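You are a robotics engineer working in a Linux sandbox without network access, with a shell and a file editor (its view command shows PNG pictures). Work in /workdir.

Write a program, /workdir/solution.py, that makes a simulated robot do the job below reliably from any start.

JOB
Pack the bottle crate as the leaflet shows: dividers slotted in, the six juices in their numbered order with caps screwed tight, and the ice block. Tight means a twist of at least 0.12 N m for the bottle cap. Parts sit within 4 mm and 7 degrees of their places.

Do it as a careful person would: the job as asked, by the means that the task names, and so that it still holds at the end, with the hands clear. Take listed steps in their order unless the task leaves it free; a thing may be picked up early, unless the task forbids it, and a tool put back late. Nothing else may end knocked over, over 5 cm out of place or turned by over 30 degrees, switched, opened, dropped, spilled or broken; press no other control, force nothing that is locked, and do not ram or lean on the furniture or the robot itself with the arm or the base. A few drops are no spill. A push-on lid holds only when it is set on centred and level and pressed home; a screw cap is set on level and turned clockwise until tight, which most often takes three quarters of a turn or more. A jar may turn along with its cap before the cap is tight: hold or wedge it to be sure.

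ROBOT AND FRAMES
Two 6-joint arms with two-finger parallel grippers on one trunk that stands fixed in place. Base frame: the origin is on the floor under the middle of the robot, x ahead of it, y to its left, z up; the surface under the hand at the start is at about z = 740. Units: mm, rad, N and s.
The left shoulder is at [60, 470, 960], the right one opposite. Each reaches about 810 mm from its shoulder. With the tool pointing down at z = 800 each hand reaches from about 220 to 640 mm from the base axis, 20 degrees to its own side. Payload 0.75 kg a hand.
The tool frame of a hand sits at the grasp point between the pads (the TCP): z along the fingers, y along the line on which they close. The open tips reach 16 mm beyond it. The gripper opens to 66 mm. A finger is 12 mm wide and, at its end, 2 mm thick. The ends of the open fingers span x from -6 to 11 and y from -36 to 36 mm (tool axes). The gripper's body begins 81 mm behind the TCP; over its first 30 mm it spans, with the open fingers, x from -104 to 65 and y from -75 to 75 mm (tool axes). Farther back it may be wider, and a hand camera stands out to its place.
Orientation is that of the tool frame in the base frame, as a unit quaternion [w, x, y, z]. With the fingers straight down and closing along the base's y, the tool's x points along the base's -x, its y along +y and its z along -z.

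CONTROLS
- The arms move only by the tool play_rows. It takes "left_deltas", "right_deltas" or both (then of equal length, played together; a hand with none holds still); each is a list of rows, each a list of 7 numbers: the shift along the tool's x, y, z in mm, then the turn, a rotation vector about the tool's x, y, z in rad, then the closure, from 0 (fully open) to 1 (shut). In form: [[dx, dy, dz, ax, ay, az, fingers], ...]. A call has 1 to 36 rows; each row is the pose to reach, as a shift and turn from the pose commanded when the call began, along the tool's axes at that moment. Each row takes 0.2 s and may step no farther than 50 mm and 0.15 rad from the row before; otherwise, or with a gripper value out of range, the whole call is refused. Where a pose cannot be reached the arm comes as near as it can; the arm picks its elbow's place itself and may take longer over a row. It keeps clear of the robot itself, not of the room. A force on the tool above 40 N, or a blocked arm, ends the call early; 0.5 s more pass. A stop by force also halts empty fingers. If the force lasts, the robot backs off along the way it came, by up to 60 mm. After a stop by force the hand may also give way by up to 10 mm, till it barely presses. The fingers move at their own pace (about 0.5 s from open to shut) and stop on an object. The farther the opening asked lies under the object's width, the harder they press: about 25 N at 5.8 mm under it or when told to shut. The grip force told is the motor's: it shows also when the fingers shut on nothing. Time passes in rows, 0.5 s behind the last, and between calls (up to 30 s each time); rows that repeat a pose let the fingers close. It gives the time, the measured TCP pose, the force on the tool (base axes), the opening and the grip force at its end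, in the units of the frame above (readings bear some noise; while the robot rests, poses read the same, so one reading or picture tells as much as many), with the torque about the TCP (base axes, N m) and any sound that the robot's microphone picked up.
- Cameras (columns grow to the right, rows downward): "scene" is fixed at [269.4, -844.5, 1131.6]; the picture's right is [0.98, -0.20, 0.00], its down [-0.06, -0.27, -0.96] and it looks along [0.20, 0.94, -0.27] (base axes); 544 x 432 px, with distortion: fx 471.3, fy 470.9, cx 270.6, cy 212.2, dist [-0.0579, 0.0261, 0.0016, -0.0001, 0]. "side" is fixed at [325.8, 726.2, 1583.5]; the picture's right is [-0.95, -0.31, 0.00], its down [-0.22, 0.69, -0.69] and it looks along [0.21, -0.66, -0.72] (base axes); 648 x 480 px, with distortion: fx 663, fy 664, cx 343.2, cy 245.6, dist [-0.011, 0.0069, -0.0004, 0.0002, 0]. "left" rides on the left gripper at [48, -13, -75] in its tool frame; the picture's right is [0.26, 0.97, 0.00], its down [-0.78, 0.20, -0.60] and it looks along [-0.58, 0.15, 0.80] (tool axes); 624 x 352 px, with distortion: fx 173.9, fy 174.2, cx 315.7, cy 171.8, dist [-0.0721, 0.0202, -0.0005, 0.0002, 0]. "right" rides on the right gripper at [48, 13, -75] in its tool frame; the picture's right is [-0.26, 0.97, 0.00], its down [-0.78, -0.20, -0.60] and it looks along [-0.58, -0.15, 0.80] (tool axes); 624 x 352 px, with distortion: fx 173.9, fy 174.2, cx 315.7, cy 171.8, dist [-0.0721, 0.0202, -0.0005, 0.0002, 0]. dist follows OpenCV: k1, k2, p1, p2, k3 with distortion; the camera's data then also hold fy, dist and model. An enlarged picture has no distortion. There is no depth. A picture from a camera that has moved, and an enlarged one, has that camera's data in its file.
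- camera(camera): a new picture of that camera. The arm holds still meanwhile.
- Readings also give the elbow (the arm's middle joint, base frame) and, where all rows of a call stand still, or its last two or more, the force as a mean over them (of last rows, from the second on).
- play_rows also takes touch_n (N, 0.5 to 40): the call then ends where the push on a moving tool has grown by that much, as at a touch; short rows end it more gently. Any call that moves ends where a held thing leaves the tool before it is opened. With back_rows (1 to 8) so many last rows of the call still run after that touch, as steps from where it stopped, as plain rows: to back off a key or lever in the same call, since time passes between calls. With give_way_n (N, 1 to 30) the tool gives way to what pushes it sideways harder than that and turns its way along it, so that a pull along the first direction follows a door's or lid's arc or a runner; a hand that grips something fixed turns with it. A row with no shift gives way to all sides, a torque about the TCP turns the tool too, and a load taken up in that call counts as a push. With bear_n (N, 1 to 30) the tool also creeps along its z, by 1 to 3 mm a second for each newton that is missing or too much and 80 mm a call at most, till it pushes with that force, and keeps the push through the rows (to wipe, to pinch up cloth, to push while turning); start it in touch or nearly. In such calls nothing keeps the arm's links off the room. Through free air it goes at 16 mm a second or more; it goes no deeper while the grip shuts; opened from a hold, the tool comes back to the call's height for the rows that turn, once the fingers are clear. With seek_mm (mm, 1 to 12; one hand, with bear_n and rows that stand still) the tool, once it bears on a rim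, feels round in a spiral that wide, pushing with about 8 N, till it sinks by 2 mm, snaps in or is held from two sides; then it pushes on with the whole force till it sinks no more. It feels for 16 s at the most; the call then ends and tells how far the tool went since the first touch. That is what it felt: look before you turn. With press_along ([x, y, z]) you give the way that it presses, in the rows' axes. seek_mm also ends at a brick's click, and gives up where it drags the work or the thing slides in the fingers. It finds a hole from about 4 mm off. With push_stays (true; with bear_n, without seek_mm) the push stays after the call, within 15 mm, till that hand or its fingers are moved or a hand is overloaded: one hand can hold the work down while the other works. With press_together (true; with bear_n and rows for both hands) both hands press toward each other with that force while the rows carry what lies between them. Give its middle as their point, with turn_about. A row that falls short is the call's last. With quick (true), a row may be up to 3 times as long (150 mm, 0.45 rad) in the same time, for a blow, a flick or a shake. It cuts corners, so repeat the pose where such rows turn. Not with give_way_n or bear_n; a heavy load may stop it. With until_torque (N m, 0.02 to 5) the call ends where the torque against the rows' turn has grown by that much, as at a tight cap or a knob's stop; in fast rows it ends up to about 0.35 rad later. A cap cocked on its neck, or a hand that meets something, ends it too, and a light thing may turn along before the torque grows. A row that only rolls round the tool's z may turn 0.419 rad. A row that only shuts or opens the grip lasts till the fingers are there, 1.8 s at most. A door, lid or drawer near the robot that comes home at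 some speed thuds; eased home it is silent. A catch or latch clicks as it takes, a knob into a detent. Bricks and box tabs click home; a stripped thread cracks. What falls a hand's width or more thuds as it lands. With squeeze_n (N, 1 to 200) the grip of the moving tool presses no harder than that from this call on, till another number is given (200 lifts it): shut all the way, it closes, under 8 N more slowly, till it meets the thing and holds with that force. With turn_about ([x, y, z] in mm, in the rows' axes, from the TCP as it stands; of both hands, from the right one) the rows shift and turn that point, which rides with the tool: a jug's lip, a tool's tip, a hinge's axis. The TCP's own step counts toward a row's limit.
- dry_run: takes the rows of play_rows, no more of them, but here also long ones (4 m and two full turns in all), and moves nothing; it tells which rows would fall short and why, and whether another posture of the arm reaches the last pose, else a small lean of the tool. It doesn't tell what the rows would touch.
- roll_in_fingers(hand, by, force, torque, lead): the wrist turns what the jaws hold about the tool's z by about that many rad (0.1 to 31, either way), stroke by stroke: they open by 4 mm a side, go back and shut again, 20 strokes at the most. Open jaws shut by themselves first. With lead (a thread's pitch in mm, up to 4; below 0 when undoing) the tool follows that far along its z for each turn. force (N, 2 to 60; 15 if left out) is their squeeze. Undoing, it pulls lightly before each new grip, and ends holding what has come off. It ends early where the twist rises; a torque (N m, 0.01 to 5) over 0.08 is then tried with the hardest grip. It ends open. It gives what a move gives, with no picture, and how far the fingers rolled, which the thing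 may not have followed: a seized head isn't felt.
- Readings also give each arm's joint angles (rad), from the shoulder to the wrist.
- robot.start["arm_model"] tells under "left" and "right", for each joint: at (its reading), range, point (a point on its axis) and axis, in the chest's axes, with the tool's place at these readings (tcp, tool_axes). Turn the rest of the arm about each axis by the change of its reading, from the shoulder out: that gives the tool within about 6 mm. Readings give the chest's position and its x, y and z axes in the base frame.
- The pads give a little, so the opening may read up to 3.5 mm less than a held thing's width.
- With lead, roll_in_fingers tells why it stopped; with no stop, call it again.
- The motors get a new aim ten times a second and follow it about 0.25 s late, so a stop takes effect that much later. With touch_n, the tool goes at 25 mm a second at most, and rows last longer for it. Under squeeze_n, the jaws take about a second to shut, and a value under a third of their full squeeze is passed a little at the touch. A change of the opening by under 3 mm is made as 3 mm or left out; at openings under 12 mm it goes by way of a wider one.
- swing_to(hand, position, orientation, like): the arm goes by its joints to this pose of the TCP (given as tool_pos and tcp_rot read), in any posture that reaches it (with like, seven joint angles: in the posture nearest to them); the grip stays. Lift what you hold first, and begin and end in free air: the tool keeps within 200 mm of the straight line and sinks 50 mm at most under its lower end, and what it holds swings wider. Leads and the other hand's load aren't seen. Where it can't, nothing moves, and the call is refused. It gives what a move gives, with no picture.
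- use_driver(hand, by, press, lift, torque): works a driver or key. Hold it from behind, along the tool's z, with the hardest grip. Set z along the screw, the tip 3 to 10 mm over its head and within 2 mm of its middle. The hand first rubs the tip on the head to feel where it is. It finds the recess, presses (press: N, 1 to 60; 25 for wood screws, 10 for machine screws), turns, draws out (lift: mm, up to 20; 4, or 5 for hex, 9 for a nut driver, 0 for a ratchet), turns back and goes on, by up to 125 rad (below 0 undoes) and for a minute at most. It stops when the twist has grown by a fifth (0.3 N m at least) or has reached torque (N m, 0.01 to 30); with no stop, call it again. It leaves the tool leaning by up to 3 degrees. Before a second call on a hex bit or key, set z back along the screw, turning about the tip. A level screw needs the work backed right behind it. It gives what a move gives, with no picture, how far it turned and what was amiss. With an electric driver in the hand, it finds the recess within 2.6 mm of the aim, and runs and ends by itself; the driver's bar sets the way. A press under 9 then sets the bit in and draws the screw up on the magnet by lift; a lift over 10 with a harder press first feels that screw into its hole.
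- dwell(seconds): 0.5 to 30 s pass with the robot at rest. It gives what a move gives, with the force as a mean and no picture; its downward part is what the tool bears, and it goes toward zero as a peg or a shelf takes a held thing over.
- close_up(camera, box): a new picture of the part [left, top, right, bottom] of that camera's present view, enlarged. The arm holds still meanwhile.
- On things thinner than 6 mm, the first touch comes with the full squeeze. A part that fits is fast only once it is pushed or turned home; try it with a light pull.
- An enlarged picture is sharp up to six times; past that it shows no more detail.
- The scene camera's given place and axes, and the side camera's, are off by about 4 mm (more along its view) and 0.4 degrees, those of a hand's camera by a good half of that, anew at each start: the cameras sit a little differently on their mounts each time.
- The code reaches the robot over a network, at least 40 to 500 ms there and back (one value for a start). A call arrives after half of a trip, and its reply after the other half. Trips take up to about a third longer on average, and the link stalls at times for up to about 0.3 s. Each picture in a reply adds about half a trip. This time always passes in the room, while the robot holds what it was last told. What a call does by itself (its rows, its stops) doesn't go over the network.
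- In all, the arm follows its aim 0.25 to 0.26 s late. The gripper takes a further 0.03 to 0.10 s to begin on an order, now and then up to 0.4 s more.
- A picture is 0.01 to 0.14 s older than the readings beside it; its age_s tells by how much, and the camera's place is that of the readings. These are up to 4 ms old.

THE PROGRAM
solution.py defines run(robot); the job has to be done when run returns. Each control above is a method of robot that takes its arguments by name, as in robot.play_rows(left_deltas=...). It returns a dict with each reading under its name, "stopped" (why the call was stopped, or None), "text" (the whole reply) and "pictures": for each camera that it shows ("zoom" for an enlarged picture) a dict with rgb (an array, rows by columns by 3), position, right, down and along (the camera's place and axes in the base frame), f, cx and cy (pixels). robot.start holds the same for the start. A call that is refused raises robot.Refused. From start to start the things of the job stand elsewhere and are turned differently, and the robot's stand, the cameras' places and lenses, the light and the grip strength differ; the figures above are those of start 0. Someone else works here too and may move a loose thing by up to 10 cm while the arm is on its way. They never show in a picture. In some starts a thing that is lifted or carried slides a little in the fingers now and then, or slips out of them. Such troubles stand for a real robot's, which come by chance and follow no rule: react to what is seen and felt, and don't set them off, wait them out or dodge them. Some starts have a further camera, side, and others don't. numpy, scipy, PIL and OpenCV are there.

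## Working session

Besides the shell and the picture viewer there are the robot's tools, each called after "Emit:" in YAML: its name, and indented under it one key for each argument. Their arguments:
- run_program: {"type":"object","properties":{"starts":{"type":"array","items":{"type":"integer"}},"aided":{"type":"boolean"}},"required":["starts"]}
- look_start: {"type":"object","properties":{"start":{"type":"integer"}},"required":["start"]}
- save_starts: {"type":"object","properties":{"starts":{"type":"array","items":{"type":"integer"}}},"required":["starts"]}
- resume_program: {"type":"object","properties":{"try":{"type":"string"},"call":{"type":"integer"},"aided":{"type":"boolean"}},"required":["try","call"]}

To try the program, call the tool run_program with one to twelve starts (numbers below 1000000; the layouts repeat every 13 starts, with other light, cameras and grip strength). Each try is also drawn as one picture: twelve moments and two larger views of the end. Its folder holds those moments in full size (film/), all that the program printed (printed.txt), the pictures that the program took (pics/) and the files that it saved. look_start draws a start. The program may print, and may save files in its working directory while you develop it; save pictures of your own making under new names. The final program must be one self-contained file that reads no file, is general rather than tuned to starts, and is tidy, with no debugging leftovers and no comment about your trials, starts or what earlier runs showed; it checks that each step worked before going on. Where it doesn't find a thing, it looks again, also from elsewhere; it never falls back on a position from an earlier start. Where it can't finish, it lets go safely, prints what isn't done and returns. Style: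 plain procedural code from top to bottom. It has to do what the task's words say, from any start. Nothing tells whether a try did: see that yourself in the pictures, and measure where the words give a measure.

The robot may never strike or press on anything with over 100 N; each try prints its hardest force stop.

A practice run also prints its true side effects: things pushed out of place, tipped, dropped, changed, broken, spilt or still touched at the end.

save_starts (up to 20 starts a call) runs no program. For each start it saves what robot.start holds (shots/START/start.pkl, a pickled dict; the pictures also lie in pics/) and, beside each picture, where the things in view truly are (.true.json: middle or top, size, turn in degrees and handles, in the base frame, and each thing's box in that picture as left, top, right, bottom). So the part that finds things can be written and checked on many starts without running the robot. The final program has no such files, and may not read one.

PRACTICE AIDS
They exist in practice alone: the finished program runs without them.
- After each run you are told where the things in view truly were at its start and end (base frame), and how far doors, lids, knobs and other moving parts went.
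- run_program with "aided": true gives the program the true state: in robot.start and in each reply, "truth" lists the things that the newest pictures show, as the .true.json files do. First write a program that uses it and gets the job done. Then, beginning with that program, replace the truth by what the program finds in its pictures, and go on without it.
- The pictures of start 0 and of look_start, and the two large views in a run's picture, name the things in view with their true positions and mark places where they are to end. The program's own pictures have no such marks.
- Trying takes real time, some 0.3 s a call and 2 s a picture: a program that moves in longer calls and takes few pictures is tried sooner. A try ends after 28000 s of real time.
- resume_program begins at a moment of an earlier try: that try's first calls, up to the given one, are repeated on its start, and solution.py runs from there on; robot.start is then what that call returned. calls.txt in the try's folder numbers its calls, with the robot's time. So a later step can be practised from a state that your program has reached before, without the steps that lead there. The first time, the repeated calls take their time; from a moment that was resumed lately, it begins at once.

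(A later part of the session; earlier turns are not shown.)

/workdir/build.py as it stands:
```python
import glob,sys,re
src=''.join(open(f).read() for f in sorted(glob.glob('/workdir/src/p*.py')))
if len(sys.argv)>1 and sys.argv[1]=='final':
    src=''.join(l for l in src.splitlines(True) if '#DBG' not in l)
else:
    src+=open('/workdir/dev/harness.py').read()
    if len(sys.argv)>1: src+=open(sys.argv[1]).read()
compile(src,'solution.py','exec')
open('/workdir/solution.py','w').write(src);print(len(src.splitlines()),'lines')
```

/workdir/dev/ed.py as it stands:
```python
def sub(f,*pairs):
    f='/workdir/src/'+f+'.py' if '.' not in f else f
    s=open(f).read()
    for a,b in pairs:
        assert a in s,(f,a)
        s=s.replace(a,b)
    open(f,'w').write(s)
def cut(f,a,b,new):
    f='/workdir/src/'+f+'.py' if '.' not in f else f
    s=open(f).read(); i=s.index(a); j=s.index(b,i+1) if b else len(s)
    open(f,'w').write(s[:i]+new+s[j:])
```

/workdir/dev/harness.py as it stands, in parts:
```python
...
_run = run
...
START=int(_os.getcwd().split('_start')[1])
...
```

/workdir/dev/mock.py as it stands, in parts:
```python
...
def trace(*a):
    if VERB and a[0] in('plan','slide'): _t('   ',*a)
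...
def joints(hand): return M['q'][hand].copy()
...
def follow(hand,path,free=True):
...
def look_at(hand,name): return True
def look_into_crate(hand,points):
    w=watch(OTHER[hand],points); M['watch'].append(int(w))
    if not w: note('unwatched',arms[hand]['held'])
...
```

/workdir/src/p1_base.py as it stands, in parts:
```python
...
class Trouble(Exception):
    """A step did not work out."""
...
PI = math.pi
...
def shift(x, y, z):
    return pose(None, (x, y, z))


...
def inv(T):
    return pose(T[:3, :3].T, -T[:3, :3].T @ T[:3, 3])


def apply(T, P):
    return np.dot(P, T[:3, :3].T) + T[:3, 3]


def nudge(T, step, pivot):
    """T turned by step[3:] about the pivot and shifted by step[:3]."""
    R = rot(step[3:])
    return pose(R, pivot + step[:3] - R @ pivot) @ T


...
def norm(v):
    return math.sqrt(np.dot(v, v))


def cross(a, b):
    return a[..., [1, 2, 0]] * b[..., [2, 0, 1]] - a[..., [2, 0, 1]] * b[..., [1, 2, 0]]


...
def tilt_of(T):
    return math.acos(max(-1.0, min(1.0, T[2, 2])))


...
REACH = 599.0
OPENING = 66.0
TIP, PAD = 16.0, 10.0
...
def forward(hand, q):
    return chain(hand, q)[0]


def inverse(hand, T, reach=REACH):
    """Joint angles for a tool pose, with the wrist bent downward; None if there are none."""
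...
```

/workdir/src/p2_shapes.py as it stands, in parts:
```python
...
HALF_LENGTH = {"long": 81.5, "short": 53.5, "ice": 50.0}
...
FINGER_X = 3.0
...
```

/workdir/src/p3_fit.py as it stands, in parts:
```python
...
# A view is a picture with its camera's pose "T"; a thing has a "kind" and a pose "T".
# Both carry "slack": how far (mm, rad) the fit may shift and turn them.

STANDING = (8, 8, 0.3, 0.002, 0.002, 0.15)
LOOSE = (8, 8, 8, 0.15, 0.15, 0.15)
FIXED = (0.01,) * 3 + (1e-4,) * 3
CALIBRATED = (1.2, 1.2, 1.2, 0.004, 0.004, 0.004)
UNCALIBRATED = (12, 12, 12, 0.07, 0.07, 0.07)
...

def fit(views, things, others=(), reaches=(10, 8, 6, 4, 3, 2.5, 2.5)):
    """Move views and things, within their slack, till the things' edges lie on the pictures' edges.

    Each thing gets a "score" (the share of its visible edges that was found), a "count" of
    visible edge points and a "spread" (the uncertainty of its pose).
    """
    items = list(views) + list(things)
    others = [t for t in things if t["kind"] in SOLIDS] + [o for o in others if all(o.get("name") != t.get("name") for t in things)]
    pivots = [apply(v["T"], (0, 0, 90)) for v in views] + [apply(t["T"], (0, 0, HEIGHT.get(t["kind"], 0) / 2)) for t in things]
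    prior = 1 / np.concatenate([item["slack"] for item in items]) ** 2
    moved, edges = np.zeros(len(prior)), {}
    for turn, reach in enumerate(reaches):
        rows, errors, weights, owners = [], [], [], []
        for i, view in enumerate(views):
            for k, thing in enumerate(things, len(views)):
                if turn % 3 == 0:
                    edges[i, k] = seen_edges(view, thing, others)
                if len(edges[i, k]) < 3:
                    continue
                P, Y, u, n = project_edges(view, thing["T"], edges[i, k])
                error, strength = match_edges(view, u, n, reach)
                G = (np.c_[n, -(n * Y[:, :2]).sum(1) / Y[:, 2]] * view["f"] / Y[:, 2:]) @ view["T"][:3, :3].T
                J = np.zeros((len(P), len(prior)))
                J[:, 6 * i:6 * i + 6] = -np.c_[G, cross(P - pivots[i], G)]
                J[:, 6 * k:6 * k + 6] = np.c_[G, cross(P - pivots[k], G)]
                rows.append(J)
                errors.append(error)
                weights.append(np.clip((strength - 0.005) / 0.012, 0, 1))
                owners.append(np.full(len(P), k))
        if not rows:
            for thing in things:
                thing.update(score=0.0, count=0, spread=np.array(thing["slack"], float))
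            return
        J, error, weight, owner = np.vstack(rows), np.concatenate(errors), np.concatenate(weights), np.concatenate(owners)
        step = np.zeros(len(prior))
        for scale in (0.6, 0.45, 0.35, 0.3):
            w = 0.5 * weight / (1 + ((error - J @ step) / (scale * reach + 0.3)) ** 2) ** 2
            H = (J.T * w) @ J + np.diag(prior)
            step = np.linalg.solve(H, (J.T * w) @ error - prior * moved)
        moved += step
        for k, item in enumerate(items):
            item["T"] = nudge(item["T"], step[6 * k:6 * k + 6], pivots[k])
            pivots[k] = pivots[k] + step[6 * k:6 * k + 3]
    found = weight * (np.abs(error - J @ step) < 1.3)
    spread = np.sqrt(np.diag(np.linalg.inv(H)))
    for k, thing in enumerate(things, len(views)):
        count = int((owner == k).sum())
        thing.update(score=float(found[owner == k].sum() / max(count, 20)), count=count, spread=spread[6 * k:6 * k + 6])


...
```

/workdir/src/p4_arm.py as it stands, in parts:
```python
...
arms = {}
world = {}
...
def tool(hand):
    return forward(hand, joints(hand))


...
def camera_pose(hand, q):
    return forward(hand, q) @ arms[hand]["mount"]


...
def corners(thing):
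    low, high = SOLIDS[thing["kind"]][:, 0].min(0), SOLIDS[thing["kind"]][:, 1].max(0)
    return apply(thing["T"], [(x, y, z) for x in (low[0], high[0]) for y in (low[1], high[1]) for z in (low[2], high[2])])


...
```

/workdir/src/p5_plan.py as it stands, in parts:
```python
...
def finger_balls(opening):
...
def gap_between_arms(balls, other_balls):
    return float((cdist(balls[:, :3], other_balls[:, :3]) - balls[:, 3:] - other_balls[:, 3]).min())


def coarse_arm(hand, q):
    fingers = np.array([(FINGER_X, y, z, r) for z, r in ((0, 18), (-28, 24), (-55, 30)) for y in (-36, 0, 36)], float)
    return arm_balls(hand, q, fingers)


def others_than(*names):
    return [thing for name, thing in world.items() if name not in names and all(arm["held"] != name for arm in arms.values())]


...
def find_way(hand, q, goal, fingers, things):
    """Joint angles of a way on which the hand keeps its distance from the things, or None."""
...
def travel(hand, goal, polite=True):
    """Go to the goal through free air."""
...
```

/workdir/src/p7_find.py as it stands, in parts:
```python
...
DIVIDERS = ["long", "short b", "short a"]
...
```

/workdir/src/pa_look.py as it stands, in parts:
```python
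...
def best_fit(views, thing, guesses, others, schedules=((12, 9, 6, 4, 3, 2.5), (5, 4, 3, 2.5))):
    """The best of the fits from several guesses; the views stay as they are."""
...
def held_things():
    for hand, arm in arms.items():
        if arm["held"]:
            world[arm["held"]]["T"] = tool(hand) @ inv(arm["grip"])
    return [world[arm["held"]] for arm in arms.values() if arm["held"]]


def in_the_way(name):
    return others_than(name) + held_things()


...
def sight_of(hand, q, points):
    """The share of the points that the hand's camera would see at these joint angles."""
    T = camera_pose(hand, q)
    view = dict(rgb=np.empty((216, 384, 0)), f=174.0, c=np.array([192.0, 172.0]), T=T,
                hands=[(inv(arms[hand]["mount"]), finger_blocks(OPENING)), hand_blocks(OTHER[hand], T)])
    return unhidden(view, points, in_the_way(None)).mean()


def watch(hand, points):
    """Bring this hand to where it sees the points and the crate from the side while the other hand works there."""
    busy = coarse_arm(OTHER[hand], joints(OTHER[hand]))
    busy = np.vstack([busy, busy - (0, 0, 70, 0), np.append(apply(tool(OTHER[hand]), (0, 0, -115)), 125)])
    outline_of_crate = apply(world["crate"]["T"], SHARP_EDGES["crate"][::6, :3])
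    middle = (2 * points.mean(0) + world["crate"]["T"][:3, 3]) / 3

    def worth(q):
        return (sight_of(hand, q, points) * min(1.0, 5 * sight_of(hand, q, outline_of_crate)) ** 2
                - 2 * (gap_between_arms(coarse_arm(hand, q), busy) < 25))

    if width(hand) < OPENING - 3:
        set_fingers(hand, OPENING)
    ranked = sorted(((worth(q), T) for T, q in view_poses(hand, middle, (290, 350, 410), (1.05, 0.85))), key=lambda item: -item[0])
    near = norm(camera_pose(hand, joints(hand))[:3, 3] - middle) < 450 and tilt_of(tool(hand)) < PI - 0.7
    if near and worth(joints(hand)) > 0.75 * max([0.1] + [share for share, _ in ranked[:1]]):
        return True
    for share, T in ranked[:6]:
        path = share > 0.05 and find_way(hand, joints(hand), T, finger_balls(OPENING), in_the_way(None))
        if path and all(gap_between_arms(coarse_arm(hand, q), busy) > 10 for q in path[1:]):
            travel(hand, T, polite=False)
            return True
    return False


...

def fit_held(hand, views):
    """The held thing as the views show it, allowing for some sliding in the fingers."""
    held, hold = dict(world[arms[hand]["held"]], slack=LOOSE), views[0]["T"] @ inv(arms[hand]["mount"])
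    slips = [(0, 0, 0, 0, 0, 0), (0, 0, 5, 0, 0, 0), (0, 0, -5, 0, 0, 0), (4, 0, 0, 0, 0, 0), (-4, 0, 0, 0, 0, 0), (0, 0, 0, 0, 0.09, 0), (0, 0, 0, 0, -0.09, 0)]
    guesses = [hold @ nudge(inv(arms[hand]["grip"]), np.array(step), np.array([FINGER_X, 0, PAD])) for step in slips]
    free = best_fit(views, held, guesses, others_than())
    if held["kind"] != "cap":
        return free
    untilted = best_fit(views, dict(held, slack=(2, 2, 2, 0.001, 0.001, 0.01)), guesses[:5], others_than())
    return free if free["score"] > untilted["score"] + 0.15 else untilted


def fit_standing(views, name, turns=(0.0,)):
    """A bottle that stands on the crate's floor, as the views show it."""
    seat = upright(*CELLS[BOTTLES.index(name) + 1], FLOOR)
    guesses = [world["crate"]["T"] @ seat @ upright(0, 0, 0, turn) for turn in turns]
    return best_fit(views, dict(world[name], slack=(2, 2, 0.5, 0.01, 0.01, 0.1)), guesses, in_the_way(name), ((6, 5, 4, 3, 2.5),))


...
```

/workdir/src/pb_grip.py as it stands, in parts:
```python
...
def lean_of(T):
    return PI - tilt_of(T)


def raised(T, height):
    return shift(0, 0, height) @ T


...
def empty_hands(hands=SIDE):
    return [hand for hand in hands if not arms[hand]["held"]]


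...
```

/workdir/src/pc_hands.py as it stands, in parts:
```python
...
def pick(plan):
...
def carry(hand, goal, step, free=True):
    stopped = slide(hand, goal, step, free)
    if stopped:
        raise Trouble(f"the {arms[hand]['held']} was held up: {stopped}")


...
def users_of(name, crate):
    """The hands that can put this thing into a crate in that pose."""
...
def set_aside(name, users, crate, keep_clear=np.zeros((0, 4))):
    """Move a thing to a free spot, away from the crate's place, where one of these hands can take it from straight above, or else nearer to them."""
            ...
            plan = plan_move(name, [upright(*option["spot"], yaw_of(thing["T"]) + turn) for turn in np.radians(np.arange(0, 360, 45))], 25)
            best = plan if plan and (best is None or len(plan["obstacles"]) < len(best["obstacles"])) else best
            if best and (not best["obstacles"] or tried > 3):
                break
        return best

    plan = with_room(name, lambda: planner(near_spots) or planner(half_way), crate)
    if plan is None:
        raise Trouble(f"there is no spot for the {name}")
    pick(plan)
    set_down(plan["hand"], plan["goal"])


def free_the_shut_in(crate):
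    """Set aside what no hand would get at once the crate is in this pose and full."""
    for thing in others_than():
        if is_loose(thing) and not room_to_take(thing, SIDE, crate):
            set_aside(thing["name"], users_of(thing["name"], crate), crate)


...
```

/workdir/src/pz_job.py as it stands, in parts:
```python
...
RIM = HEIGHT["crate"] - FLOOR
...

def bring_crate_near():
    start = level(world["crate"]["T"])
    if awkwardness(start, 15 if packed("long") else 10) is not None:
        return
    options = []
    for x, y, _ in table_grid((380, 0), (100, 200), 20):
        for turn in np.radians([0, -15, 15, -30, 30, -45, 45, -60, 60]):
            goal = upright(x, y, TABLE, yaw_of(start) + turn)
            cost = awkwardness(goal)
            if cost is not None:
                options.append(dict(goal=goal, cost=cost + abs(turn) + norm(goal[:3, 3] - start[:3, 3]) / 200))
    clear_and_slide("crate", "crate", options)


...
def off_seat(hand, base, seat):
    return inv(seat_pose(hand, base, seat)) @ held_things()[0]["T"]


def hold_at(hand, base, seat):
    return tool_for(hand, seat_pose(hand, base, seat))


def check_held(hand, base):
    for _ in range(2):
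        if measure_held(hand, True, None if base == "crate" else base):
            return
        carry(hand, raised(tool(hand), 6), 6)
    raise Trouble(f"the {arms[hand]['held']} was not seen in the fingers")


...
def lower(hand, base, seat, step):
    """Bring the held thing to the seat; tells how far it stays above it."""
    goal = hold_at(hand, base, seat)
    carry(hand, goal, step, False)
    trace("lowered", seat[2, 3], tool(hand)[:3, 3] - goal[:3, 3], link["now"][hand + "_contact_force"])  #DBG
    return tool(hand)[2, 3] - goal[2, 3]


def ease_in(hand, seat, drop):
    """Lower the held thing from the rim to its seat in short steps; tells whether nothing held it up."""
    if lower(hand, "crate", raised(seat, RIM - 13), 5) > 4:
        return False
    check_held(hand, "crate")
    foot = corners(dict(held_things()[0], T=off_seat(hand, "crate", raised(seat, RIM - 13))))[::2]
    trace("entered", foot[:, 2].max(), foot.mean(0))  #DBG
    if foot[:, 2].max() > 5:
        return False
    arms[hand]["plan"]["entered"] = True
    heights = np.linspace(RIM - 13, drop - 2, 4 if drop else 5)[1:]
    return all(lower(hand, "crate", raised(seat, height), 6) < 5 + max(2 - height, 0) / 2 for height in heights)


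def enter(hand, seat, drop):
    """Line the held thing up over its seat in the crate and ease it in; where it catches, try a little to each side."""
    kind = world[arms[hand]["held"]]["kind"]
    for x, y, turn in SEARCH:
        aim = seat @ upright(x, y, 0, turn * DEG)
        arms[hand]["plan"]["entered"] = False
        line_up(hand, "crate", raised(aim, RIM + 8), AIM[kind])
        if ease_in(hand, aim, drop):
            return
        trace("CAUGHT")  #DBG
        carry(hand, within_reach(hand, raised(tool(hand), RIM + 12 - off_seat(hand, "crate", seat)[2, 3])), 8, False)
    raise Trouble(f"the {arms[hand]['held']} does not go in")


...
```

```bash
cd /workdir; grep -n "slack\|spread" src/p6* src/p7* src/p8* | cut -c1-200; grep -n "class Trouble" -A3 src/p1_base.py; sed -n 1,20p src/p1_base.py; cat dev/ed.py; grep -h "held ice" runs/04*/out.txt | cut -c1-150 | head -30
```

```text
src/p6_calibrate.py:7:def new_thing(name, kind, T, slack=STANDING):
src/p6_calibrate.py:8:    return dict(name=name, kind=kind, T=T, slack=slack, score=0.0, count=0)
src/p6_calibrate.py:13:    view = dict(zoom(hand, (215, 100, 415, 212)), T=MOUNT[hand], hands=[], slack=(3, 3, 3, 0.005, 0.005, 0.005))
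src/p6_calibrate.py:26:            trial, crate = dict(view, slack=UNCALIBRATED), new_thing("crate", "crate", T, FIXED)
18:class Trouble(Exception):
19-    """A step did not work out."""
20-
21-
"""Pack the juice crate: dividers, bottles, caps and ice block, in the leaflet's order.

Lengths are in mm, angles in rad, poses are 4 x 4 matrices in the base frame.
"""
import heapq
import itertools
import math

import cv2
import numpy as np
from scipy.spatial import cKDTree
from scipy.spatial.distance import cdist
from scipy.spatial.transform import Rotation

cv2.setNumThreads(1)


class Trouble(Exception):
    """A step did not work out."""

def sub(f,*pairs):
    f='/workdir/src/'+f+'.py' if '.' not in f else f
    s=open(f).read()
    for a,b in pairs:
        assert a in s,(f,a)
        s=s.replace(a,b)
    open(f,'w').write(s)
def cut(f,a,b,new):
    f='/workdir/src/'+f+'.py' if '.' not in f else f
    s=open(f).read(); i=s.index(a); j=s.index(b,i+1) if b else len(s)
    open(f,'w').write(s[:i]+new+s[j:])
#883 t1462 c272 held ice [0.93] 1 in hand [-3.3  0.2  3.1] [ 0.4  0.2 -0.1] TRUE [349.0, -263.0, 805.0] y114.0 t0 err [-1.7  4.   1.7] 0.3
#900 t1489 c276 held ice [0.99] 2 in hand [-0.3  0.1 -2.8] [ 0.3  0.2 -0.4] TRUE [374.0, -118.0, 936.0] y23.0 t0 err [-1.4  0.7  0.9] 0.3
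#903 t1492 c277 held ice [0.94] 2 in hand [-0.   0.1  0.1] [ 0.  -0.  -0.1] TRUE [372.0, -119.0, 856.0] y23.0 t0 err [-1.4  1.5  1.2] -0.1
#906 t1496 c278 held ice [0.92] 2 in hand [ 0.1 -0.1  0.4] [ 0.1 -0.2  0.1] TRUE [370.0, -119.0, 834.0] y23.0 t1 err [-1.3  1.5  0.6] -0.3
#893 t1278 c273 held ice [0.97] 1 in hand [-6.8 -0.3 11.1] [ 0.8  1.4 -0.1] TRUE [472.0, -175.0, 806.0] y93.0 t4 err [-1.7  3.3  1.2] 0.2
#909 t1299 c276 held ice [0.94] 2 in hand [ 0.1 -0.5 -5.6] [ 0.2 -0.8 -0.3] TRUE [311.0, -143.0, 940.0] y7.0 t1 err [-0.3  0.7 -0.8] 0.5
#914 t1304 c278 held ice [0.94] 2 in hand [-0.   0.  -0.2] [0.2 0.5 0.1] TRUE [311.0, -142.0, 933.0] y8.0 t1 err [-0.6  0.6 -0. ] 0.1
#917 t1307 c280 held ice [0.96] 2 in hand [ 0.1 -0.3  1.1] [-0.2  0.6  0.2] TRUE [311.0, -143.0, 860.0] y8.0 t1 err [-1.7  0.9 -1.2] 0.2
#920 t1311 c281 held ice [0.96] 2 in hand [ 0.1  0.4 -1.2] [-0.5 -1.3  0.5] TRUE [312.0, -142.0, 837.0] y7.0 t2 err [-1.1  2.  -0.1] 0.7
#860 t1496 c266 held ice [0.95] 2 in hand [ 6.8 -0.3 -5.9] [-0.8 -0.3  0.5] TRUE [294.0, -125.0, 929.0] y-8.0 t1 err [ 4.8 -0.5  0.8] 0.3
#863 t1499 c268 held ice [0.95] 2 in hand [-0.1 -0.  -0. ] [-0.1  0.4  0.3] TRUE [286.0, -120.0, 931.0] y-8.0 t1 err [ 5.3 -1.5  0.6] 0.1
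#866 t1503 c269 held ice [0.94] 2 in hand [-5.6  0.1  2. ] [0.4 0.8 0.3] TRUE [285.0, -121.0, 855.0] y-8.0 t0 err [-0.3 -0.4  2.4] -0.2
#871 t1509 c271 held ice [0.96] 2 in hand [-0.2 -0.   0.2] [ 0.1 -0.2 -0.1] TRUE [290.0, -123.0, 856.0] y-8.0 t1 err [-1.  -0.2  2.4] -0.4
#875 t1516 c272 held ice [0.92] 2 in hand [-0.  -0.1  0.2] [-0.  -0.4 -0.1] TRUE [290.0, -123.0, 833.0] y-8.0 t1 err [-1.3 -0.2  1.8] -0.1
#859 t1405 c247 held ice [0.92] 1 in hand [ 7.8 -0.3 -0.5] [-0.1 -0.8  0.5] TRUE [275.0, 176.0, 807.0] y52.0 t0 err [ 8.1  1.1 -6.6] 0.1
#876 t1443 c252 held ice [0.89] 2 in hand [-1.2  0.  -4.2] [ 0.2  0.4 -0.7] TRUE [380.0, 45.0, 935.0] y152.0 t0 err [7.6 0.2 0.3] 0.1
#879 t1447 c253 held ice [0.96] 2 in hand [ 0.3 -0.1  0.3] [ 0.4 -0.1  0.7] TRUE [381.0, 47.0, 854.0] y151.0 t0 err [ 6.5 -0.5  0.6] -0.2
#882 t1451 c255 held ice [0.96] 2 in hand [ 0. -0. -0.] [ 0.2 -0.1  0.2] TRUE [381.0, 48.0, 833.0] y152.0 t0 err [ 6.5 -0.9  0.5] -1.0
#837 t1380 c256 held ice [0.93] 1 in hand [-0.8 -1.6 -3.8] [-1.4  1.   0.8] TRUE [471.0, -240.0, 813.0] y-1.0 t1 err [-3.2 -0.5 -1.3] -0.4
#854 t1412 c260 held ice [0.91] 2 in hand [ 3.4  0.  -1.2] [ 5.3 -0.4  0.3] TRUE [265.0, -54.0, 930.0] y82.0 t1 err [-1.3  1.1  1.1] -0.8
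#857 t1415 c263 held ice [0.94] 2 in hand [-0.1 -0.4  0.3] [-0.7  0.6 -0.3] TRUE [262.0, -49.0, 933.0] y82.0 t5 err [-1.3  1.   0.2] -0.1
#860 t1420 c264 held ice [0.92] 2 in hand [ 0.1 -0.1  0.2] [-0.7 -1.  -0. ] TRUE [263.0, -51.0, 855.0] y82.0 t4 err [-1.1  1.4  0.1] -0.8
#865 t1426 c266 held ice [0.83] 2 in hand [0.  0.1 0.2] [ 2.1 -0.1 -0. ] TRUE [260.0, -50.0, 859.0] y82.0 t4 err [-0.1  1.5 -0.7] -0.7
#870 t1431 c268 held ice [0.81] 2 in hand [-0.1 -0.6  0.6] [-6.4  1.8 -0. ] TRUE [261.0, -50.0, 854.0] y82.0 t6 err [-4.5  0.7 -0.6] -0.7
#875 t1436 c270 held ice [0.86] 2 in hand [-0.   0.2 -1.3] [-0.4 -0.3  0.3] TRUE [266.0, -48.0, 858.0] y81.0 t2 err [-4.8  1.   0.2] -0.5
#881 t1443 c271 held ice [0.86] 2 in hand [ 0.1 -0.1  1.1] [ 0.1  0.3 -0.1] TRUE [263.0, -50.0, 835.0] y82.0 t1 err [-4.3  1.1 -0. ] -0.8
```

```bash
cd /workdir; python3 - <<'E'
exec(open('dev/ed.py').read())
sub('p1_base',('''    """A step did not work out."""
''','''    """A step did not work out."""


class NoRoom(Trouble):
    """No way was found to do a step; the hands are empty."""
'''),('import heapq\n','import contextlib\nimport heapq\n'))
sub('p3_fit',('how far (mm, rad) the fit may shift and turn them.','how far (mm, rad) the fit may shift and turn them in their own axes.') if 'how far (mm, rad) the fit may shift' in open('src/p3_fit.py').read() else ('def fit(','def fit('),
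('''    moved, edges = np.zeros(len(prior)), {}
''','''    moved, edges, axes = np.zeros(len(prior)), {}, [np.kron(np.eye(2), item["T"][:3, :3]) for item in items]
'''),
('-np.c_[G, cross(P - pivots[i], G)]','-np.c_[G, cross(P - pivots[i], G)] @ axes[i]'),
('= np.c_[G, cross(P - pivots[k], G)]','= np.c_[G, cross(P - pivots[k], G)] @ axes[k]'),
('''            item["T"] = nudge(item["T"], step[6 * k:6 * k + 6], pivots[k])
            pivots[k] = pivots[k] + step[6 * k:6 * k + 3]
''','''            move = axes[k] @ step[6 * k:6 * k + 6]
            item["T"], pivots[k] = nudge(item["T"], move, pivots[k]), pivots[k] + move[:3]
'''))
for f in ('p2_shapes','p3_fit'):
    s=open(f'src/{f}.py').read()
    s=s.replace('how far (mm, rad) the fit may shift and turn them.','how far (mm, rad) the fit may shift and turn them in their own axes.')
    s=s.replace('LOOSE = (8, 8, 8, 0.15, 0.15, 0.15)\n','LOOSE = (8, 8, 8, 0.15, 0.15, 0.15)\nBETWEEN_PADS = (8, 0.3, 8, 0.002, 0.15, 0.001)\n')
    open(f'src/{f}.py','w').write(s)
cut('pa_look','''    near = norm(camera_pose(hand, joints(hand))''','def look_into_crate','''    near = norm(camera_pose(hand, joints(hand))[:3, 3] - middle) < 450 and tilt_of(tool(hand)) < PI - 0.5
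    present = worth(joints(hand)) if near else 0.0
    for share, T in ranked[:16]:
        path = share > max(present / 0.75, 0.05) and find_way(hand, joints(hand), T, finger_balls(OPENING), in_the_way(None))
        if path and all(gap_between_arms(coarse_arm(hand, q), busy) > 10 for q in path[1:]):
            travel(hand, T, polite=False)
            return True
    return present > 0.05


''')
sub('pa_look',('(290, 350, 410), (1.05, 0.85)))','(290, 350, 410), (1.05, 0.85, 0.6)))'),
('''        return (sight_of(hand, q, points) * min(1.0, 5 * sight_of(hand, q, outline_of_crate)) ** 2
''','''        return (sight_of(hand, q, points) * min(1.0, 5 * sight_of(hand, q, outline_of_crate)) ** 2 * min(lean_of(forward(hand, q)) / 0.8, 1)
'''))
cut('pa_look','def fit_held','def fit_standing','''def squared(grip):
    """A grip on a flat thing, as the shut pads force it to be."""
    across = grip[:3, 1] * np.sign(grip[1, 1])
    T = nudge(grip, np.r_[0, 0, 0, cross(across, np.array([0, 1.0, 0]))], grip[:3, 3])
    return shift(0, -T[1, 3], 0) @ T


def fit_held(hand, views):
    """The held thing as the views show it, allowing for some sliding in the fingers."""
    held, hold, grip = dict(world[arms[hand]["held"]], slack=LOOSE), views[0]["T"] @ inv(arms[hand]["mount"]), arms[hand]["grip"]
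    slips = [(0, 0, 0), (0, 5, 0), (0, -5, 0), (4, 0, 0), (-4, 0, 0), (0, 0, 0.09), (0, 0, -0.09)]
    if held["kind"] in HALF_LENGTH:
        held["slack"], grip, slips = BETWEEN_PADS, squared(grip), slips + [(0, 0, 0.22), (0, 0, -0.22)]
    guesses = [hold @ nudge(inv(grip), np.array([x, 0, z, 0, pivot, 0]), np.array([FINGER_X, 0, PAD])) for x, z, pivot in slips]
    free = best_fit(views, held, guesses, others_than())
    if held["kind"] != "cap":
        return free
    untilted = best_fit(views, dict(held, slack=(2, 2, 2, 0.001, 0.001, 0.01)), guesses[:5], others_than())
    return free if free["score"] > untilted["score"] + 0.15 else untilted


''')
sub('pc_hands',('''        raise Trouble(f"there is no spot for the {name}")
    pick(plan)''','''        raise NoRoom(f"there is no spot for the {name}")
    pick(plan)'''),
('''            set_aside(thing["name"], users_of(thing["name"], crate), crate)
''','''            with contextlib.suppress(NoRoom):
                set_aside(thing["name"], users_of(thing["name"], crate), crate)
'''))
cut('pz_job','def ease_in','def enter','''def foot_over(hand, seat):
    """The corners of the held thing's foot in the frame of this seat, as the cameras show them."""
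    check_held(hand, "crate")
    foot = corners(dict(held_things()[0], T=off_seat(hand, "crate", seat)))[::2]
    trace("entered", foot[:, 2].max(), foot.mean(0), foot[:2].mean(0), foot[2:].mean(0))  #DBG
    return foot


def swing_end(hand, pressing, pivot):
    """Swing a divider ever farther to both sides, till the end that rests on its guides drops in between them."""
    length = 2 * HALF_LENGTH[world[arms[hand]["held"]]["kind"]]
    sides = np.repeat([3, -3, 5, -5, 7, -7, 0], 3)
    path = [inverse(hand, nudge(pressing, np.array([0, 0, -0.06 * i, 0, 0, side / length]), pivot), REACH + 5) for i, side in enumerate(sides)]
    if any(q is None for q in path) or follow(hand, path, False):
        raise Trouble(f"the {arms[hand]['held']} could not be swung into its guides")
    trace("SWUNG")  #DBG


def pass_rim(hand, seat):
    """Lower the held thing a little way into the crate; tells whether it got in."""
    entry = raised(seat, RIM - 13)
    if arms[hand]["held"] not in DIVIDERS:
        return lower(hand, "crate", entry, 5) <= 4 and foot_over(hand, entry)[:, 2].max() < 5
    for last_try in (False, False, True):
        pressing = hold_at(hand, "crate", entry)
        carry(hand, pressing, 5, False)
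        foot = foot_over(hand, entry)
        if not 5 < foot[:, 2].max() < 11.5 or last_try:
            return foot[:, 2].max() <= 5 and np.abs(foot[:, 1]).max() < 7
        swing_end(hand, pressing, apply(world["crate"]["T"] @ entry, (foot[foot[:, 2].argmin(), 0], 0, 0)))


def ease_in(hand, seat, drop):
    """Lower the held thing from the rim to its seat in short steps; tells whether nothing held it up."""
    if not pass_rim(hand, seat):
        return False
    arms[hand]["plan"]["entered"] = True
    heights = np.linspace(RIM - 13, drop - 2, 4 if drop else 5)[1:]
    return all(lower(hand, "crate", raised(seat, height), 6) < 5 + max(2 - height, 0) / 2 for height in heights)


''')
sub('pz_job',('''    bring_crate_near()
    free_the_shut_in(world["crate"]["T"])
''','''    if len(empty_hands()) == 2:
        bring_crate_near()
        free_the_shut_in(world["crate"]["T"])
'''))
E
grep -n "PAD =\|TIP =" src/*.py; ls dev/t*.py; tail -n 20 $(ls -t dev/t*.py | head -1)
```

```text
src/p1_base.py:128:TIP, PAD = 16.0, 10.0
dev/t1.py
dev/t10.py
dev/t11.py
dev/t2.py
dev/t3.py
dev/t4.py
dev/t5.py
dev/t6.py
dev/t7.py
dev/t8.py
dev/t9.py
def dev_run(robot):
    resume(robot,'040',283)
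    pack('bottle 3', shift(*CELLS[3], FLOOR))
```

```bash
cd /workdir; python3 - <<'E'
exec(open('dev/ed.py').read())
sub('pz_job',('''    if len(empty_hands()) == 2:
        bring_crate_near()
        free_the_shut_in''','''    bring_crate_near()
    if len(empty_hands()) == 2:
        free_the_shut_in'''))
E
cat > dev/t12.py <<'E'
class _Done(BaseException): pass
_pack = pack
def pack(name, seat):
    global SEARCH
    if name not in DIVIDERS: raise _Done()
    if START >= 30:
        SEARCH = ({0: (0, 0, 2.2), 1: (0, 3, 0), 2: (0, -1.5, -2.2), 3: (0, -3, 0)}[(START + DIVIDERS.index(name)) % 4],) + SEARCH[1:]
        trace('BIAS', SEARCH[0])
    _pack(name, seat)
def dev_run(robot):
    try: _run(robot)
    except _Done: pass
E
python3 build.py dev/t12.py; timeout 500 python3 dev/mock.py 11 3 | cut -c1-400
```

```text
2583 lines
11 ok cpu 54 sim 766 crate (300,-60,91) rack 0/0 20 c6R0 crateR0 longR12 sbR0 saR0 b1L35 b2L24 b3L54 b4L35 b5L24 b6L0 c6R0 c4R0 c1R0 c5R0 c3R0 c2R35 c2R0 iceR35 iceL0 {}
3 ok cpu 52 sim 825 crate (300,-40,-89) rack 0/0 22 b5L0 c1R0 c4L0 c5R0 crateR0 longR24 sbR12 saR0 b1L35 b2L0 b3L24 b4L0 b5L12 b6L24 c1R0 c4L0 c6R0 c2R0 c3R0 c5R0 iceR54 iceR0 {}
```

Emit:
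run_program:
  starts: [24,29,30,31,33,34,35,36]
  aided: true

```text
start 24: the program ran to its end; ended at 365 s after 179 calls; force stops 0; side effects: none; picture: runs/042_start24/film.png
truly, at the start (base frame, mm): bottle crate middle [492.0, -92.0, 773.0], turned 91.0 degrees; long divider middle [645.0, -322.0, 775.0], turned -98.0 degrees; short divider middle [574.0, -312.0, 775.0], turned -98.0 degrees; short divider middle [610.0, -317.0, 775.0], turned -98.0 degrees; ice block middle [631.0, -48.0, 784.0], turned -159.0 degrees; juice bottle middle [618.0, 152.0, 804.0], turned 116.0 degrees; juice bottle middle [375.0, 93.0, 804.0], turned 159.0 degrees; juice bottle middle [653.0, 34.0, 804.0], turned -97.0 degrees; juice bottle middle [681.0, 238.0, 804.0], turned -85.0 degrees; juice bottle middle [458.0, 97.0, 804.0], turned -168.0 degrees; juice bottle middle [515.0, 253.0, 804.0], turned 42.0 degrees; bottle cap middle [343.0, -288.0, 748.0], turned -57.0 degrees; bottle cap middle [649.0, -113.0, 748.0], turned 165.0 degrees; bottle cap middle [491.0, -248.0, 748.0], turned 64.0 degrees; bottle cap middle [388.0, -398.0, 748.0], turned -172.0 degrees; bottle cap middle [499.0, -336.0, 748.0], turned -137.0 degrees
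truly, at the end (base frame, mm): bottle crate middle [303.0, -62.0, 773.0], turned 90.0 degrees; long divider middle [303.0, -78.0, 775.0], turned -90.0 degrees; short divider middle [303.0, -50.0, 775.0], turned 180.0 degrees; short divider middle [303.0, -106.0, 775.0], turned 180.0 degrees; ice block middle [631.0, -48.0, 784.0], turned -159.0 degrees; juice bottle middle [618.0, 152.0, 804.0], turned 116.0 degrees; juice bottle middle [375.0, 93.0, 804.0], turned 159.0 degrees; juice bottle middle [653.0, 34.0, 804.0], turned -97.0 degrees; juice bottle middle [681.0, 238.0, 804.0], turned -85.0 degrees; juice bottle middle [458.0, 97.0, 804.0], turned -168.0 degrees; juice bottle middle [515.0, 253.0, 804.0], turned 42.0 degrees; bottle cap middle [343.0, -288.0, 748.0], turned -57.0 degrees; bottle cap middle [649.0, -113.0, 748.0], turned 165.0 degrees; bottle cap middle [491.0, -248.0, 748.0], turned 64.0 degrees; bottle cap middle [388.0, -398.0, 748.0], turned -172.0 degrees; bottle cap middle [499.0, -336.0, 748.0], turned -137.0 degrees

start 29: the program ran to its end; ended at 427 s after 253 calls; force stops 0; side effects: none; picture: runs/042_start29/film.png
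truly, at the start (base frame, mm): bottle crate middle [539.0, -22.0, 773.0], turned -89.0 degrees; long divider middle [663.0, -258.0, 775.0], turned -99.0 degrees; short divider middle [592.0, -247.0, 775.0], turned -99.0 degrees; short divider middle [628.0, -253.0, 775.0], turned -99.0 degrees; ice block middle [644.0, -52.0, 784.0], turned -93.0 degrees; juice bottle middle [680.0, 184.0, 804.0], turned -82.0 degrees; juice bottle middle [376.0, 173.0, 804.0], turned 26.0 degrees; juice bottle middle [583.0, 214.0, 804.0], turned 118.0 degrees; juice bottle middle [472.0, 156.0, 804.0], turned -16.0 degrees; juice bottle middle [400.0, 64.0, 804.0], turned 75.0 degrees; juice bottle middle [385.0, 281.0, 804.0], turned 16.0 degrees; bottle cap middle [273.0, -57.0, 748.0], turned -177.0 degrees; bottle cap middle [410.0, -287.0, 748.0], turned -170.0 degrees; bottle cap middle [370.0, -225.0, 748.0], turned -93.0 degrees; bottle cap middle [320.0, 21.0, 748.0], turned 106.0 degrees; bottle cap middle [431.0, -54.0, 748.0], turned -41.0 degrees
truly, at the end (base frame, mm): bottle crate middle [366.0, -44.0, 773.0], turned -75.0 degrees; long divider middle [362.0, -28.0, 775.0], turned -75.0 degrees; short divider middle [369.0, -55.0, 775.0], turned -165.0 degrees; short divider middle [355.0, -1.0, 775.0], turned -166.0 degrees; ice block middle [644.0, -52.0, 784.0], turned -93.0 degrees; juice bottle middle [680.0, 184.0, 804.0], turned -82.0 degrees; juice bottle middle [376.0, 173.0, 804.0], turned 26.0 degrees; juice bottle middle [583.0, 214.0, 804.0], turned 118.0 degrees; juice bottle middle [472.0, 156.0, 804.0], turned -16.0 degrees; juice bottle middle [274.0, 139.0, 804.0], turned 74.0 degrees; juice bottle middle [385.0, 281.0, 804.0], turned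 16.0 degrees; bottle cap middle [276.0, -242.0, 748.0], turned 179.0 degrees; bottle cap middle [410.0, -287.0, 748.0], turned -170.0 degrees; bottle cap middle [370.0, -225.0, 748.0], turned -93.0 degrees; bottle cap middle [257.0, -142.0, 748.0], turned -164.0 degrees; bottle cap middle [477.0, -219.0, 748.0], turned -45.0 degrees
Setback: the fingers met something at the crate.

start 30: the program ran to its end; ended at 492 s after 262 calls; force stops 0; side effects: none; picture: runs/042_start30/film.png
truly, at the start (base frame, mm): bottle crate middle [571.0, 6.0, 773.0], turned -173.0 degrees; long divider middle [679.0, -211.0, 775.0], turned -78.0 degrees; short divider middle [609.0, -227.0, 775.0], turned -78.0 degrees; short divider middle [644.0, -219.0, 775.0], turned -78.0 degrees; ice block middle [506.0, -176.0, 784.0], turned 104.0 degrees; juice bottle middle [588.0, 250.0, 804.0], turned -10.0 degrees; juice bottle middle [319.0, 339.0, 804.0], turned 64.0 degrees; juice bottle middle [314.0, 214.0, 804.0], turned -43.0 degrees; juice bottle middle [608.0, 326.0, 804.0], turned 64.0 degrees; juice bottle middle [689.0, 284.0, 804.0], turned -158.0 degrees; juice bottle middle [466.0, 273.0, 804.0], turned 71.0 degrees; bottle cap middle [678.0, 142.0, 748.0], turned 128.0 degrees; bottle cap middle [341.0, -198.0, 748.0], turned 162.0 degrees; bottle cap middle [387.0, -73.0, 748.0], turned 13.0 degrees; bottle cap middle [410.0, 169.0, 748.0], turned -71.0 degrees; bottle cap middle [499.0, 157.0, 748.0], turned 91.0 degrees
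truly, at the end (base frame, mm): bottle crate middle [325.0, -22.0, 773.0], turned -112.0 degrees; long divider middle [331.0, -7.0, 775.0], turned -112.0 degrees; short divider middle [321.0, -33.0, 775.0], turned 158.0 degrees; short divider middle [341.0, 19.0, 775.0], turned 158.0 degrees; ice block middle [506.0, -176.0, 784.0], turned 104.0 degrees; juice bottle middle [588.0, 250.0, 804.0], turned -10.0 degrees; juice bottle middle [319.0, 339.0, 804.0], turned 64.0 degrees; juice bottle middle [314.0, 214.0, 804.0], turned -43.0 degrees; juice bottle middle [608.0, 326.0, 804.0], turned 64.0 degrees; juice bottle middle [689.0, 284.0, 804.0], turned -158.0 degrees; juice bottle middle [466.0, 273.0, 804.0], turned 71.0 degrees; bottle cap middle [678.0, 142.0, 748.0], turned 128.0 degrees; bottle cap middle [341.0, -198.0, 748.0], turned 162.0 degrees; bottle cap middle [252.0, -200.0, 748.0], turned 104.0 degrees; bottle cap middle [410.0, 169.0, 748.0], turned -71.0 degrees; bottle cap middle [499.0, 157.0, 748.0], turned 91.0 degrees
Setback: the fingers met something at the crate.

start 31: the program ran to its end; ended at 374 s after 206 calls; force stops 0; side effects: none; picture: runs/042_start31/film.png
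truly, at the start (base frame, mm): bottle crate middle [522.0, 42.0, 773.0], turned -92.0 degrees; long divider middle [661.0, -187.0, 775.0], turned -89.0 degrees; short divider middle [589.0, -188.0, 775.0], turned -89.0 degrees; short divider middle [625.0, -187.0, 775.0], turned -89.0 degrees; ice block middle [672.0, -39.0, 784.0], turned 173.0 degrees; juice bottle middle [720.0, 348.0, 804.0], turned 112.0 degrees; juice bottle middle [569.0, 281.0, 804.0], turned -80.0 degrees; juice bottle middle [367.0, 150.0, 804.0], turned -117.0 degrees; juice bottle middle [475.0, 275.0, 804.0], turned 83.0 degrees; juice bottle middle [401.0, 50.0, 804.0], turned 61.0 degrees; juice bottle middle [375.0, 235.0, 804.0], turned -98.0 degrees; bottle cap middle [515.0, -135.0, 748.0], turned -8.0 degrees; bottle cap middle [528.0, -197.0, 748.0], turned 126.0 degrees; bottle cap middle [330.0, 19.0, 748.0], turned 86.0 degrees; bottle cap middle [249.0, -192.0, 748.0], turned -15.0 degrees; bottle cap middle [464.0, -258.0, 748.0], turned 132.0 degrees
truly, at the end (base frame, mm): bottle crate middle [350.0, -42.0, 773.0], turned -77.0 degrees; long divider middle [347.0, -26.0, 775.0], turned -77.0 degrees; short divider middle [353.0, -54.0, 775.0], turned -167.0 degrees; short divider middle [341.0, 1.0, 775.0], turned -167.0 degrees; ice block middle [672.0, -39.0, 784.0], turned 173.0 degrees; juice bottle middle [720.0, 348.0, 804.0], turned 112.0 degrees; juice bottle middle [569.0, 281.0, 804.0], turned -80.0 degrees; juice bottle middle [367.0, 150.0, 804.0], turned -117.0 degrees; juice bottle middle [475.0, 275.0, 804.0], turned 83.0 degrees; juice bottle middle [277.0, 198.0, 804.0], turned 60.0 degrees; juice bottle middle [375.0, 235.0, 804.0], turned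 -98.0 degrees; bottle cap middle [515.0, -135.0, 748.0], turned -8.0 degrees; bottle cap middle [528.0, -197.0, 748.0], turned 126.0 degrees; bottle cap middle [257.0, 117.0, 748.0], turned 131.0 degrees; bottle cap middle [249.0, -192.0, 748.0], turned -15.0 degrees; bottle cap middle [464.0, -258.0, 748.0], turned 132.0 degrees

start 33: the program ran to its end; ended at 547 s after 311 calls; force stops 0; side effects: none; picture: runs/042_start33/film.png
truly, at the start (base frame, mm): bottle crate middle [530.0, 160.0, 773.0], turned -90.0 degrees; long divider middle [649.0, -65.0, 775.0], turned -64.0 degrees; short divider middle [584.0, -97.0, 775.0], turned -64.0 degrees; short divider middle [617.0, -81.0, 775.0], turned -64.0 degrees; ice block middle [675.0, 262.0, 784.0], turned 79.0 degrees; juice bottle middle [536.0, 340.0, 804.0], turned -28.0 degrees; juice bottle middle [532.0, 437.0, 804.0], turned 145.0 degrees; juice bottle middle [349.0, 129.0, 804.0], turned 120.0 degrees; juice bottle middle [330.0, 439.0, 804.0], turned 62.0 degrees; juice bottle middle [639.0, 106.0, 804.0], turned -67.0 degrees; juice bottle middle [353.0, 261.0, 804.0], turned 22.0 degrees; bottle cap middle [466.0, 14.0, 748.0], turned 22.0 degrees; bottle cap middle [370.0, -206.0, 748.0], turned -102.0 degrees; bottle cap middle [655.0, -231.0, 748.0], turned 61.0 degrees; bottle cap middle [421.0, 171.0, 748.0], turned -168.0 degrees; bottle cap middle [372.0, 62.0, 748.0], turned 84.0 degrees
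truly, at the end (base frame, mm): bottle crate middle [317.0, -3.0, 773.0], turned -85.0 degrees; long divider middle [316.0, 12.0, 775.0], turned -85.0 degrees; short divider middle [318.0, -16.0, 775.0], turned -175.0 degrees; short divider middle [313.0, 40.0, 775.0], turned -175.0 degrees; ice block middle [675.0, 262.0, 784.0], turned 79.0 degrees; juice bottle middle [536.0, 340.0, 804.0], turned -28.0 degrees; juice bottle middle [532.0, 437.0, 804.0], turned 145.0 degrees; juice bottle middle [275.0, 220.0, 804.0], turned 123.0 degrees; juice bottle middle [330.0, 439.0, 804.0], turned 62.0 degrees; juice bottle middle [639.0, 106.0, 804.0], turned -67.0 degrees; juice bottle middle [353.0, 261.0, 804.0], turned 22.0 degrees; bottle cap middle [452.0, -143.0, 748.0], turned 22.0 degrees; bottle cap middle [370.0, -206.0, 748.0], turned -102.0 degrees; bottle cap middle [655.0, -231.0, 748.0], turned 61.0 degrees; bottle cap middle [436.0, 339.0, 748.0], turned -170.0 degrees; bottle cap middle [314.0, 339.0, 748.0], turned 79.0 degrees

start 34: the program ran to its end; ended at 542 s after 313 calls; force stops 0; side effects: none; picture: runs/042_start34/film.png
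truly, at the start (base frame, mm): bottle crate middle [517.0, -5.0, 773.0], turned -95.0 degrees; long divider middle [602.0, -311.0, 775.0], turned -73.0 degrees; short divider middle [533.0, -333.0, 775.0], turned -73.0 degrees; short divider middle [568.0, -322.0, 775.0], turned -73.0 degrees; ice block middle [510.0, -173.0, 784.0], turned -16.0 degrees; juice bottle middle [478.0, 196.0, 804.0], turned -129.0 degrees; juice bottle middle [341.0, 181.0, 804.0], turned 55.0 degrees; juice bottle middle [347.0, 81.0, 804.0], turned -97.0 degrees; juice bottle middle [607.0, 187.0, 804.0], turned 88.0 degrees; juice bottle middle [391.0, 261.0, 804.0], turned 24.0 degrees; juice bottle middle [682.0, 242.0, 804.0], turned 141.0 degrees; bottle cap middle [278.0, -189.0, 748.0], turned 95.0 degrees; bottle cap middle [432.0, -279.0, 748.0], turned -59.0 degrees; bottle cap middle [439.0, -357.0, 748.0], turned 84.0 degrees; bottle cap middle [626.0, 39.0, 748.0], turned 76.0 degrees; bottle cap middle [636.0, -114.0, 748.0], turned 70.0 degrees
truly, at the end (base frame, mm): bottle crate middle [299.0, -43.0, 773.0], turned -94.0 degrees; long divider middle [300.0, -27.0, 775.0], turned -94.0 degrees; short divider middle [298.0, -55.0, 775.0], turned -4.0 degrees; short divider middle [302.0, 1.0, 775.0], turned -4.0 degrees; ice block middle [510.0, -173.0, 784.0], turned -16.0 degrees; juice bottle middle [478.0, 196.0, 804.0], turned -129.0 degrees; juice bottle middle [341.0, 181.0, 804.0], turned 55.0 degrees; juice bottle middle [270.0, 136.0, 804.0], turned -93.0 degrees; juice bottle middle [607.0, 187.0, 804.0], turned 88.0 degrees; juice bottle middle [391.0, 261.0, 804.0], turned 24.0 degrees; juice bottle middle [682.0, 242.0, 804.0], turned 141.0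 degrees; bottle cap middle [278.0, -189.0, 748.0], turned 95.0 degrees; bottle cap middle [432.0, -279.0, 748.0], turned -59.0 degrees; bottle cap middle [439.0, -357.0, 748.0], turned 84.0 degrees; bottle cap middle [626.0, 39.0, 748.0], turned 76.0 degrees; bottle cap middle [636.0, -114.0, 748.0], turned 70.0 degrees
Setback: the fingers met something at the long.

start 35: the program ran to its end; ended at 410 s after 240 calls; force stops 0; side effects: none; picture: runs/042_start35/film.png
truly, at the start (base frame, mm): bottle crate middle [516.0, 125.0, 773.0], turned -84.0 degrees; long divider middle [662.0, -64.0, 775.0], turned -85.0 degrees; short divider middle [590.0, -71.0, 775.0], turned -85.0 degrees; short divider middle [626.0, -67.0, 775.0], turned -85.0 degrees; ice block middle [655.0, 164.0, 784.0], turned -77.0 degrees; juice bottle middle [539.0, 345.0, 804.0], turned -123.0 degrees; juice bottle middle [635.0, 352.0, 804.0], turned 32.0 degrees; juice bottle middle [716.0, 426.0, 804.0], turned 12.0 degrees; juice bottle middle [608.0, 439.0, 804.0], turned 135.0 degrees; juice bottle middle [441.0, 314.0, 804.0], turned 116.0 degrees; juice bottle middle [271.0, 260.0, 804.0], turned 128.0 degrees; bottle cap middle [342.0, 178.0, 748.0], turned 117.0 degrees; bottle cap middle [237.0, -40.0, 748.0], turned 68.0 degrees; bottle cap middle [319.0, 60.0, 748.0], turned 43.0 degrees; bottle cap middle [514.0, -161.0, 748.0], turned -69.0 degrees; bottle cap middle [386.0, 90.0, 748.0], turned 14.0 degrees
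truly, at the end (base frame, mm): bottle crate middle [331.0, -24.0, 773.0], turned -73.0 degrees; long divider middle [327.0, -8.0, 775.0], turned -73.0 degrees; short divider middle [335.0, -35.0, 775.0], turned -164.0 degrees; short divider middle [319.0, 19.0, 775.0], turned -163.0 degrees; ice block middle [655.0, 164.0, 784.0], turned -77.0 degrees; juice bottle middle [539.0, 345.0, 804.0], turned -123.0 degrees; juice bottle middle [635.0, 352.0, 804.0], turned 32.0 degrees; juice bottle middle [716.0, 426.0, 804.0], turned 12.0 degrees; juice bottle middle [608.0, 439.0, 804.0], turned 135.0 degrees; juice bottle middle [441.0, 314.0, 804.0], turned 116.0 degrees; juice bottle middle [271.0, 260.0, 804.0], turned 128.0 degrees; bottle cap middle [342.0, 178.0, 748.0], turned 117.0 degrees; bottle cap middle [251.0, -158.0, 748.0], turned 25.0 degrees; bottle cap middle [251.0, 158.0, 748.0], turned -46.0 degrees; bottle cap middle [514.0, -161.0, 748.0], turned -69.0 degrees; bottle cap middle [371.0, 259.0, 748.0], turned 59.0 degrees

start 36: the program ran to its end; ended at 555 s after 273 calls; force stops 0; side effects: none; picture: runs/042_start36/film.png
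truly, at the start (base frame, mm): bottle crate middle [573.0, 170.0, 773.0], turned 178.0 degrees; long divider middle [594.0, -175.0, 775.0], turned -105.0 degrees; short divider middle [524.0, -157.0, 775.0], turned -105.0 degrees; short divider middle [559.0, -166.0, 775.0], turned -105.0 degrees; ice block middle [775.0, 401.0, 784.0], turned 27.0 degrees; juice bottle middle [391.0, 215.0, 804.0], turned -103.0 degrees; juice bottle middle [413.0, 89.0, 804.0], turned 83.0 degrees; juice bottle middle [468.0, 8.0, 804.0], turned 121.0 degrees; juice bottle middle [357.0, 342.0, 804.0], turned 66.0 degrees; juice bottle middle [540.0, 349.0, 804.0], turned -160.0 degrees; juice bottle middle [673.0, 306.0, 804.0], turned 52.0 degrees; bottle cap middle [295.0, 125.0, 748.0], turned -119.0 degrees; bottle cap middle [623.0, -55.0, 748.0], turned -26.0 degrees; bottle cap middle [378.0, -62.0, 748.0], turned 8.0 degrees; bottle cap middle [358.0, 152.0, 748.0], turned 82.0 degrees; bottle cap middle [386.0, 29.0, 748.0], turned 93.0 degrees
truly, at the end (base frame, mm): bottle crate middle [372.0, -37.0, 773.0], turned 121.0 degrees; long divider middle [380.0, -50.0, 775.0], turned -59.0 degrees; short divider middle [366.0, -26.0, 775.0], turned -149.0 degrees; short divider middle [395.0, -75.0, 775.0], turned -149.0 degrees; ice block middle [775.0, 401.0, 784.0], turned 27.0 degrees; juice bottle middle [391.0, 215.0, 804.0], turned -103.0 degrees; juice bottle middle [273.0, 218.0, 804.0], turned 87.0 degrees; juice bottle middle [413.0, -222.0, 804.0], turned 122.0 degrees; juice bottle middle [357.0, 342.0, 804.0], turned 66.0 degrees; juice bottle middle [540.0, 349.0, 804.0], turned -160.0 degrees; juice bottle middle [673.0, 306.0, 804.0], turned 52.0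 degrees; bottle cap middle [295.0, 125.0, 748.0], turned -119.0 degrees; bottle cap middle [623.0, -55.0, 748.0], turned -26.0 degrees; bottle cap middle [332.0, -281.0, 748.0], turned 4.0 degrees; bottle cap middle [358.0, 152.0, 748.0], turned 82.0 degrees; bottle cap middle [255.0, -121.0, 748.0], turned -178.0 degrees
```

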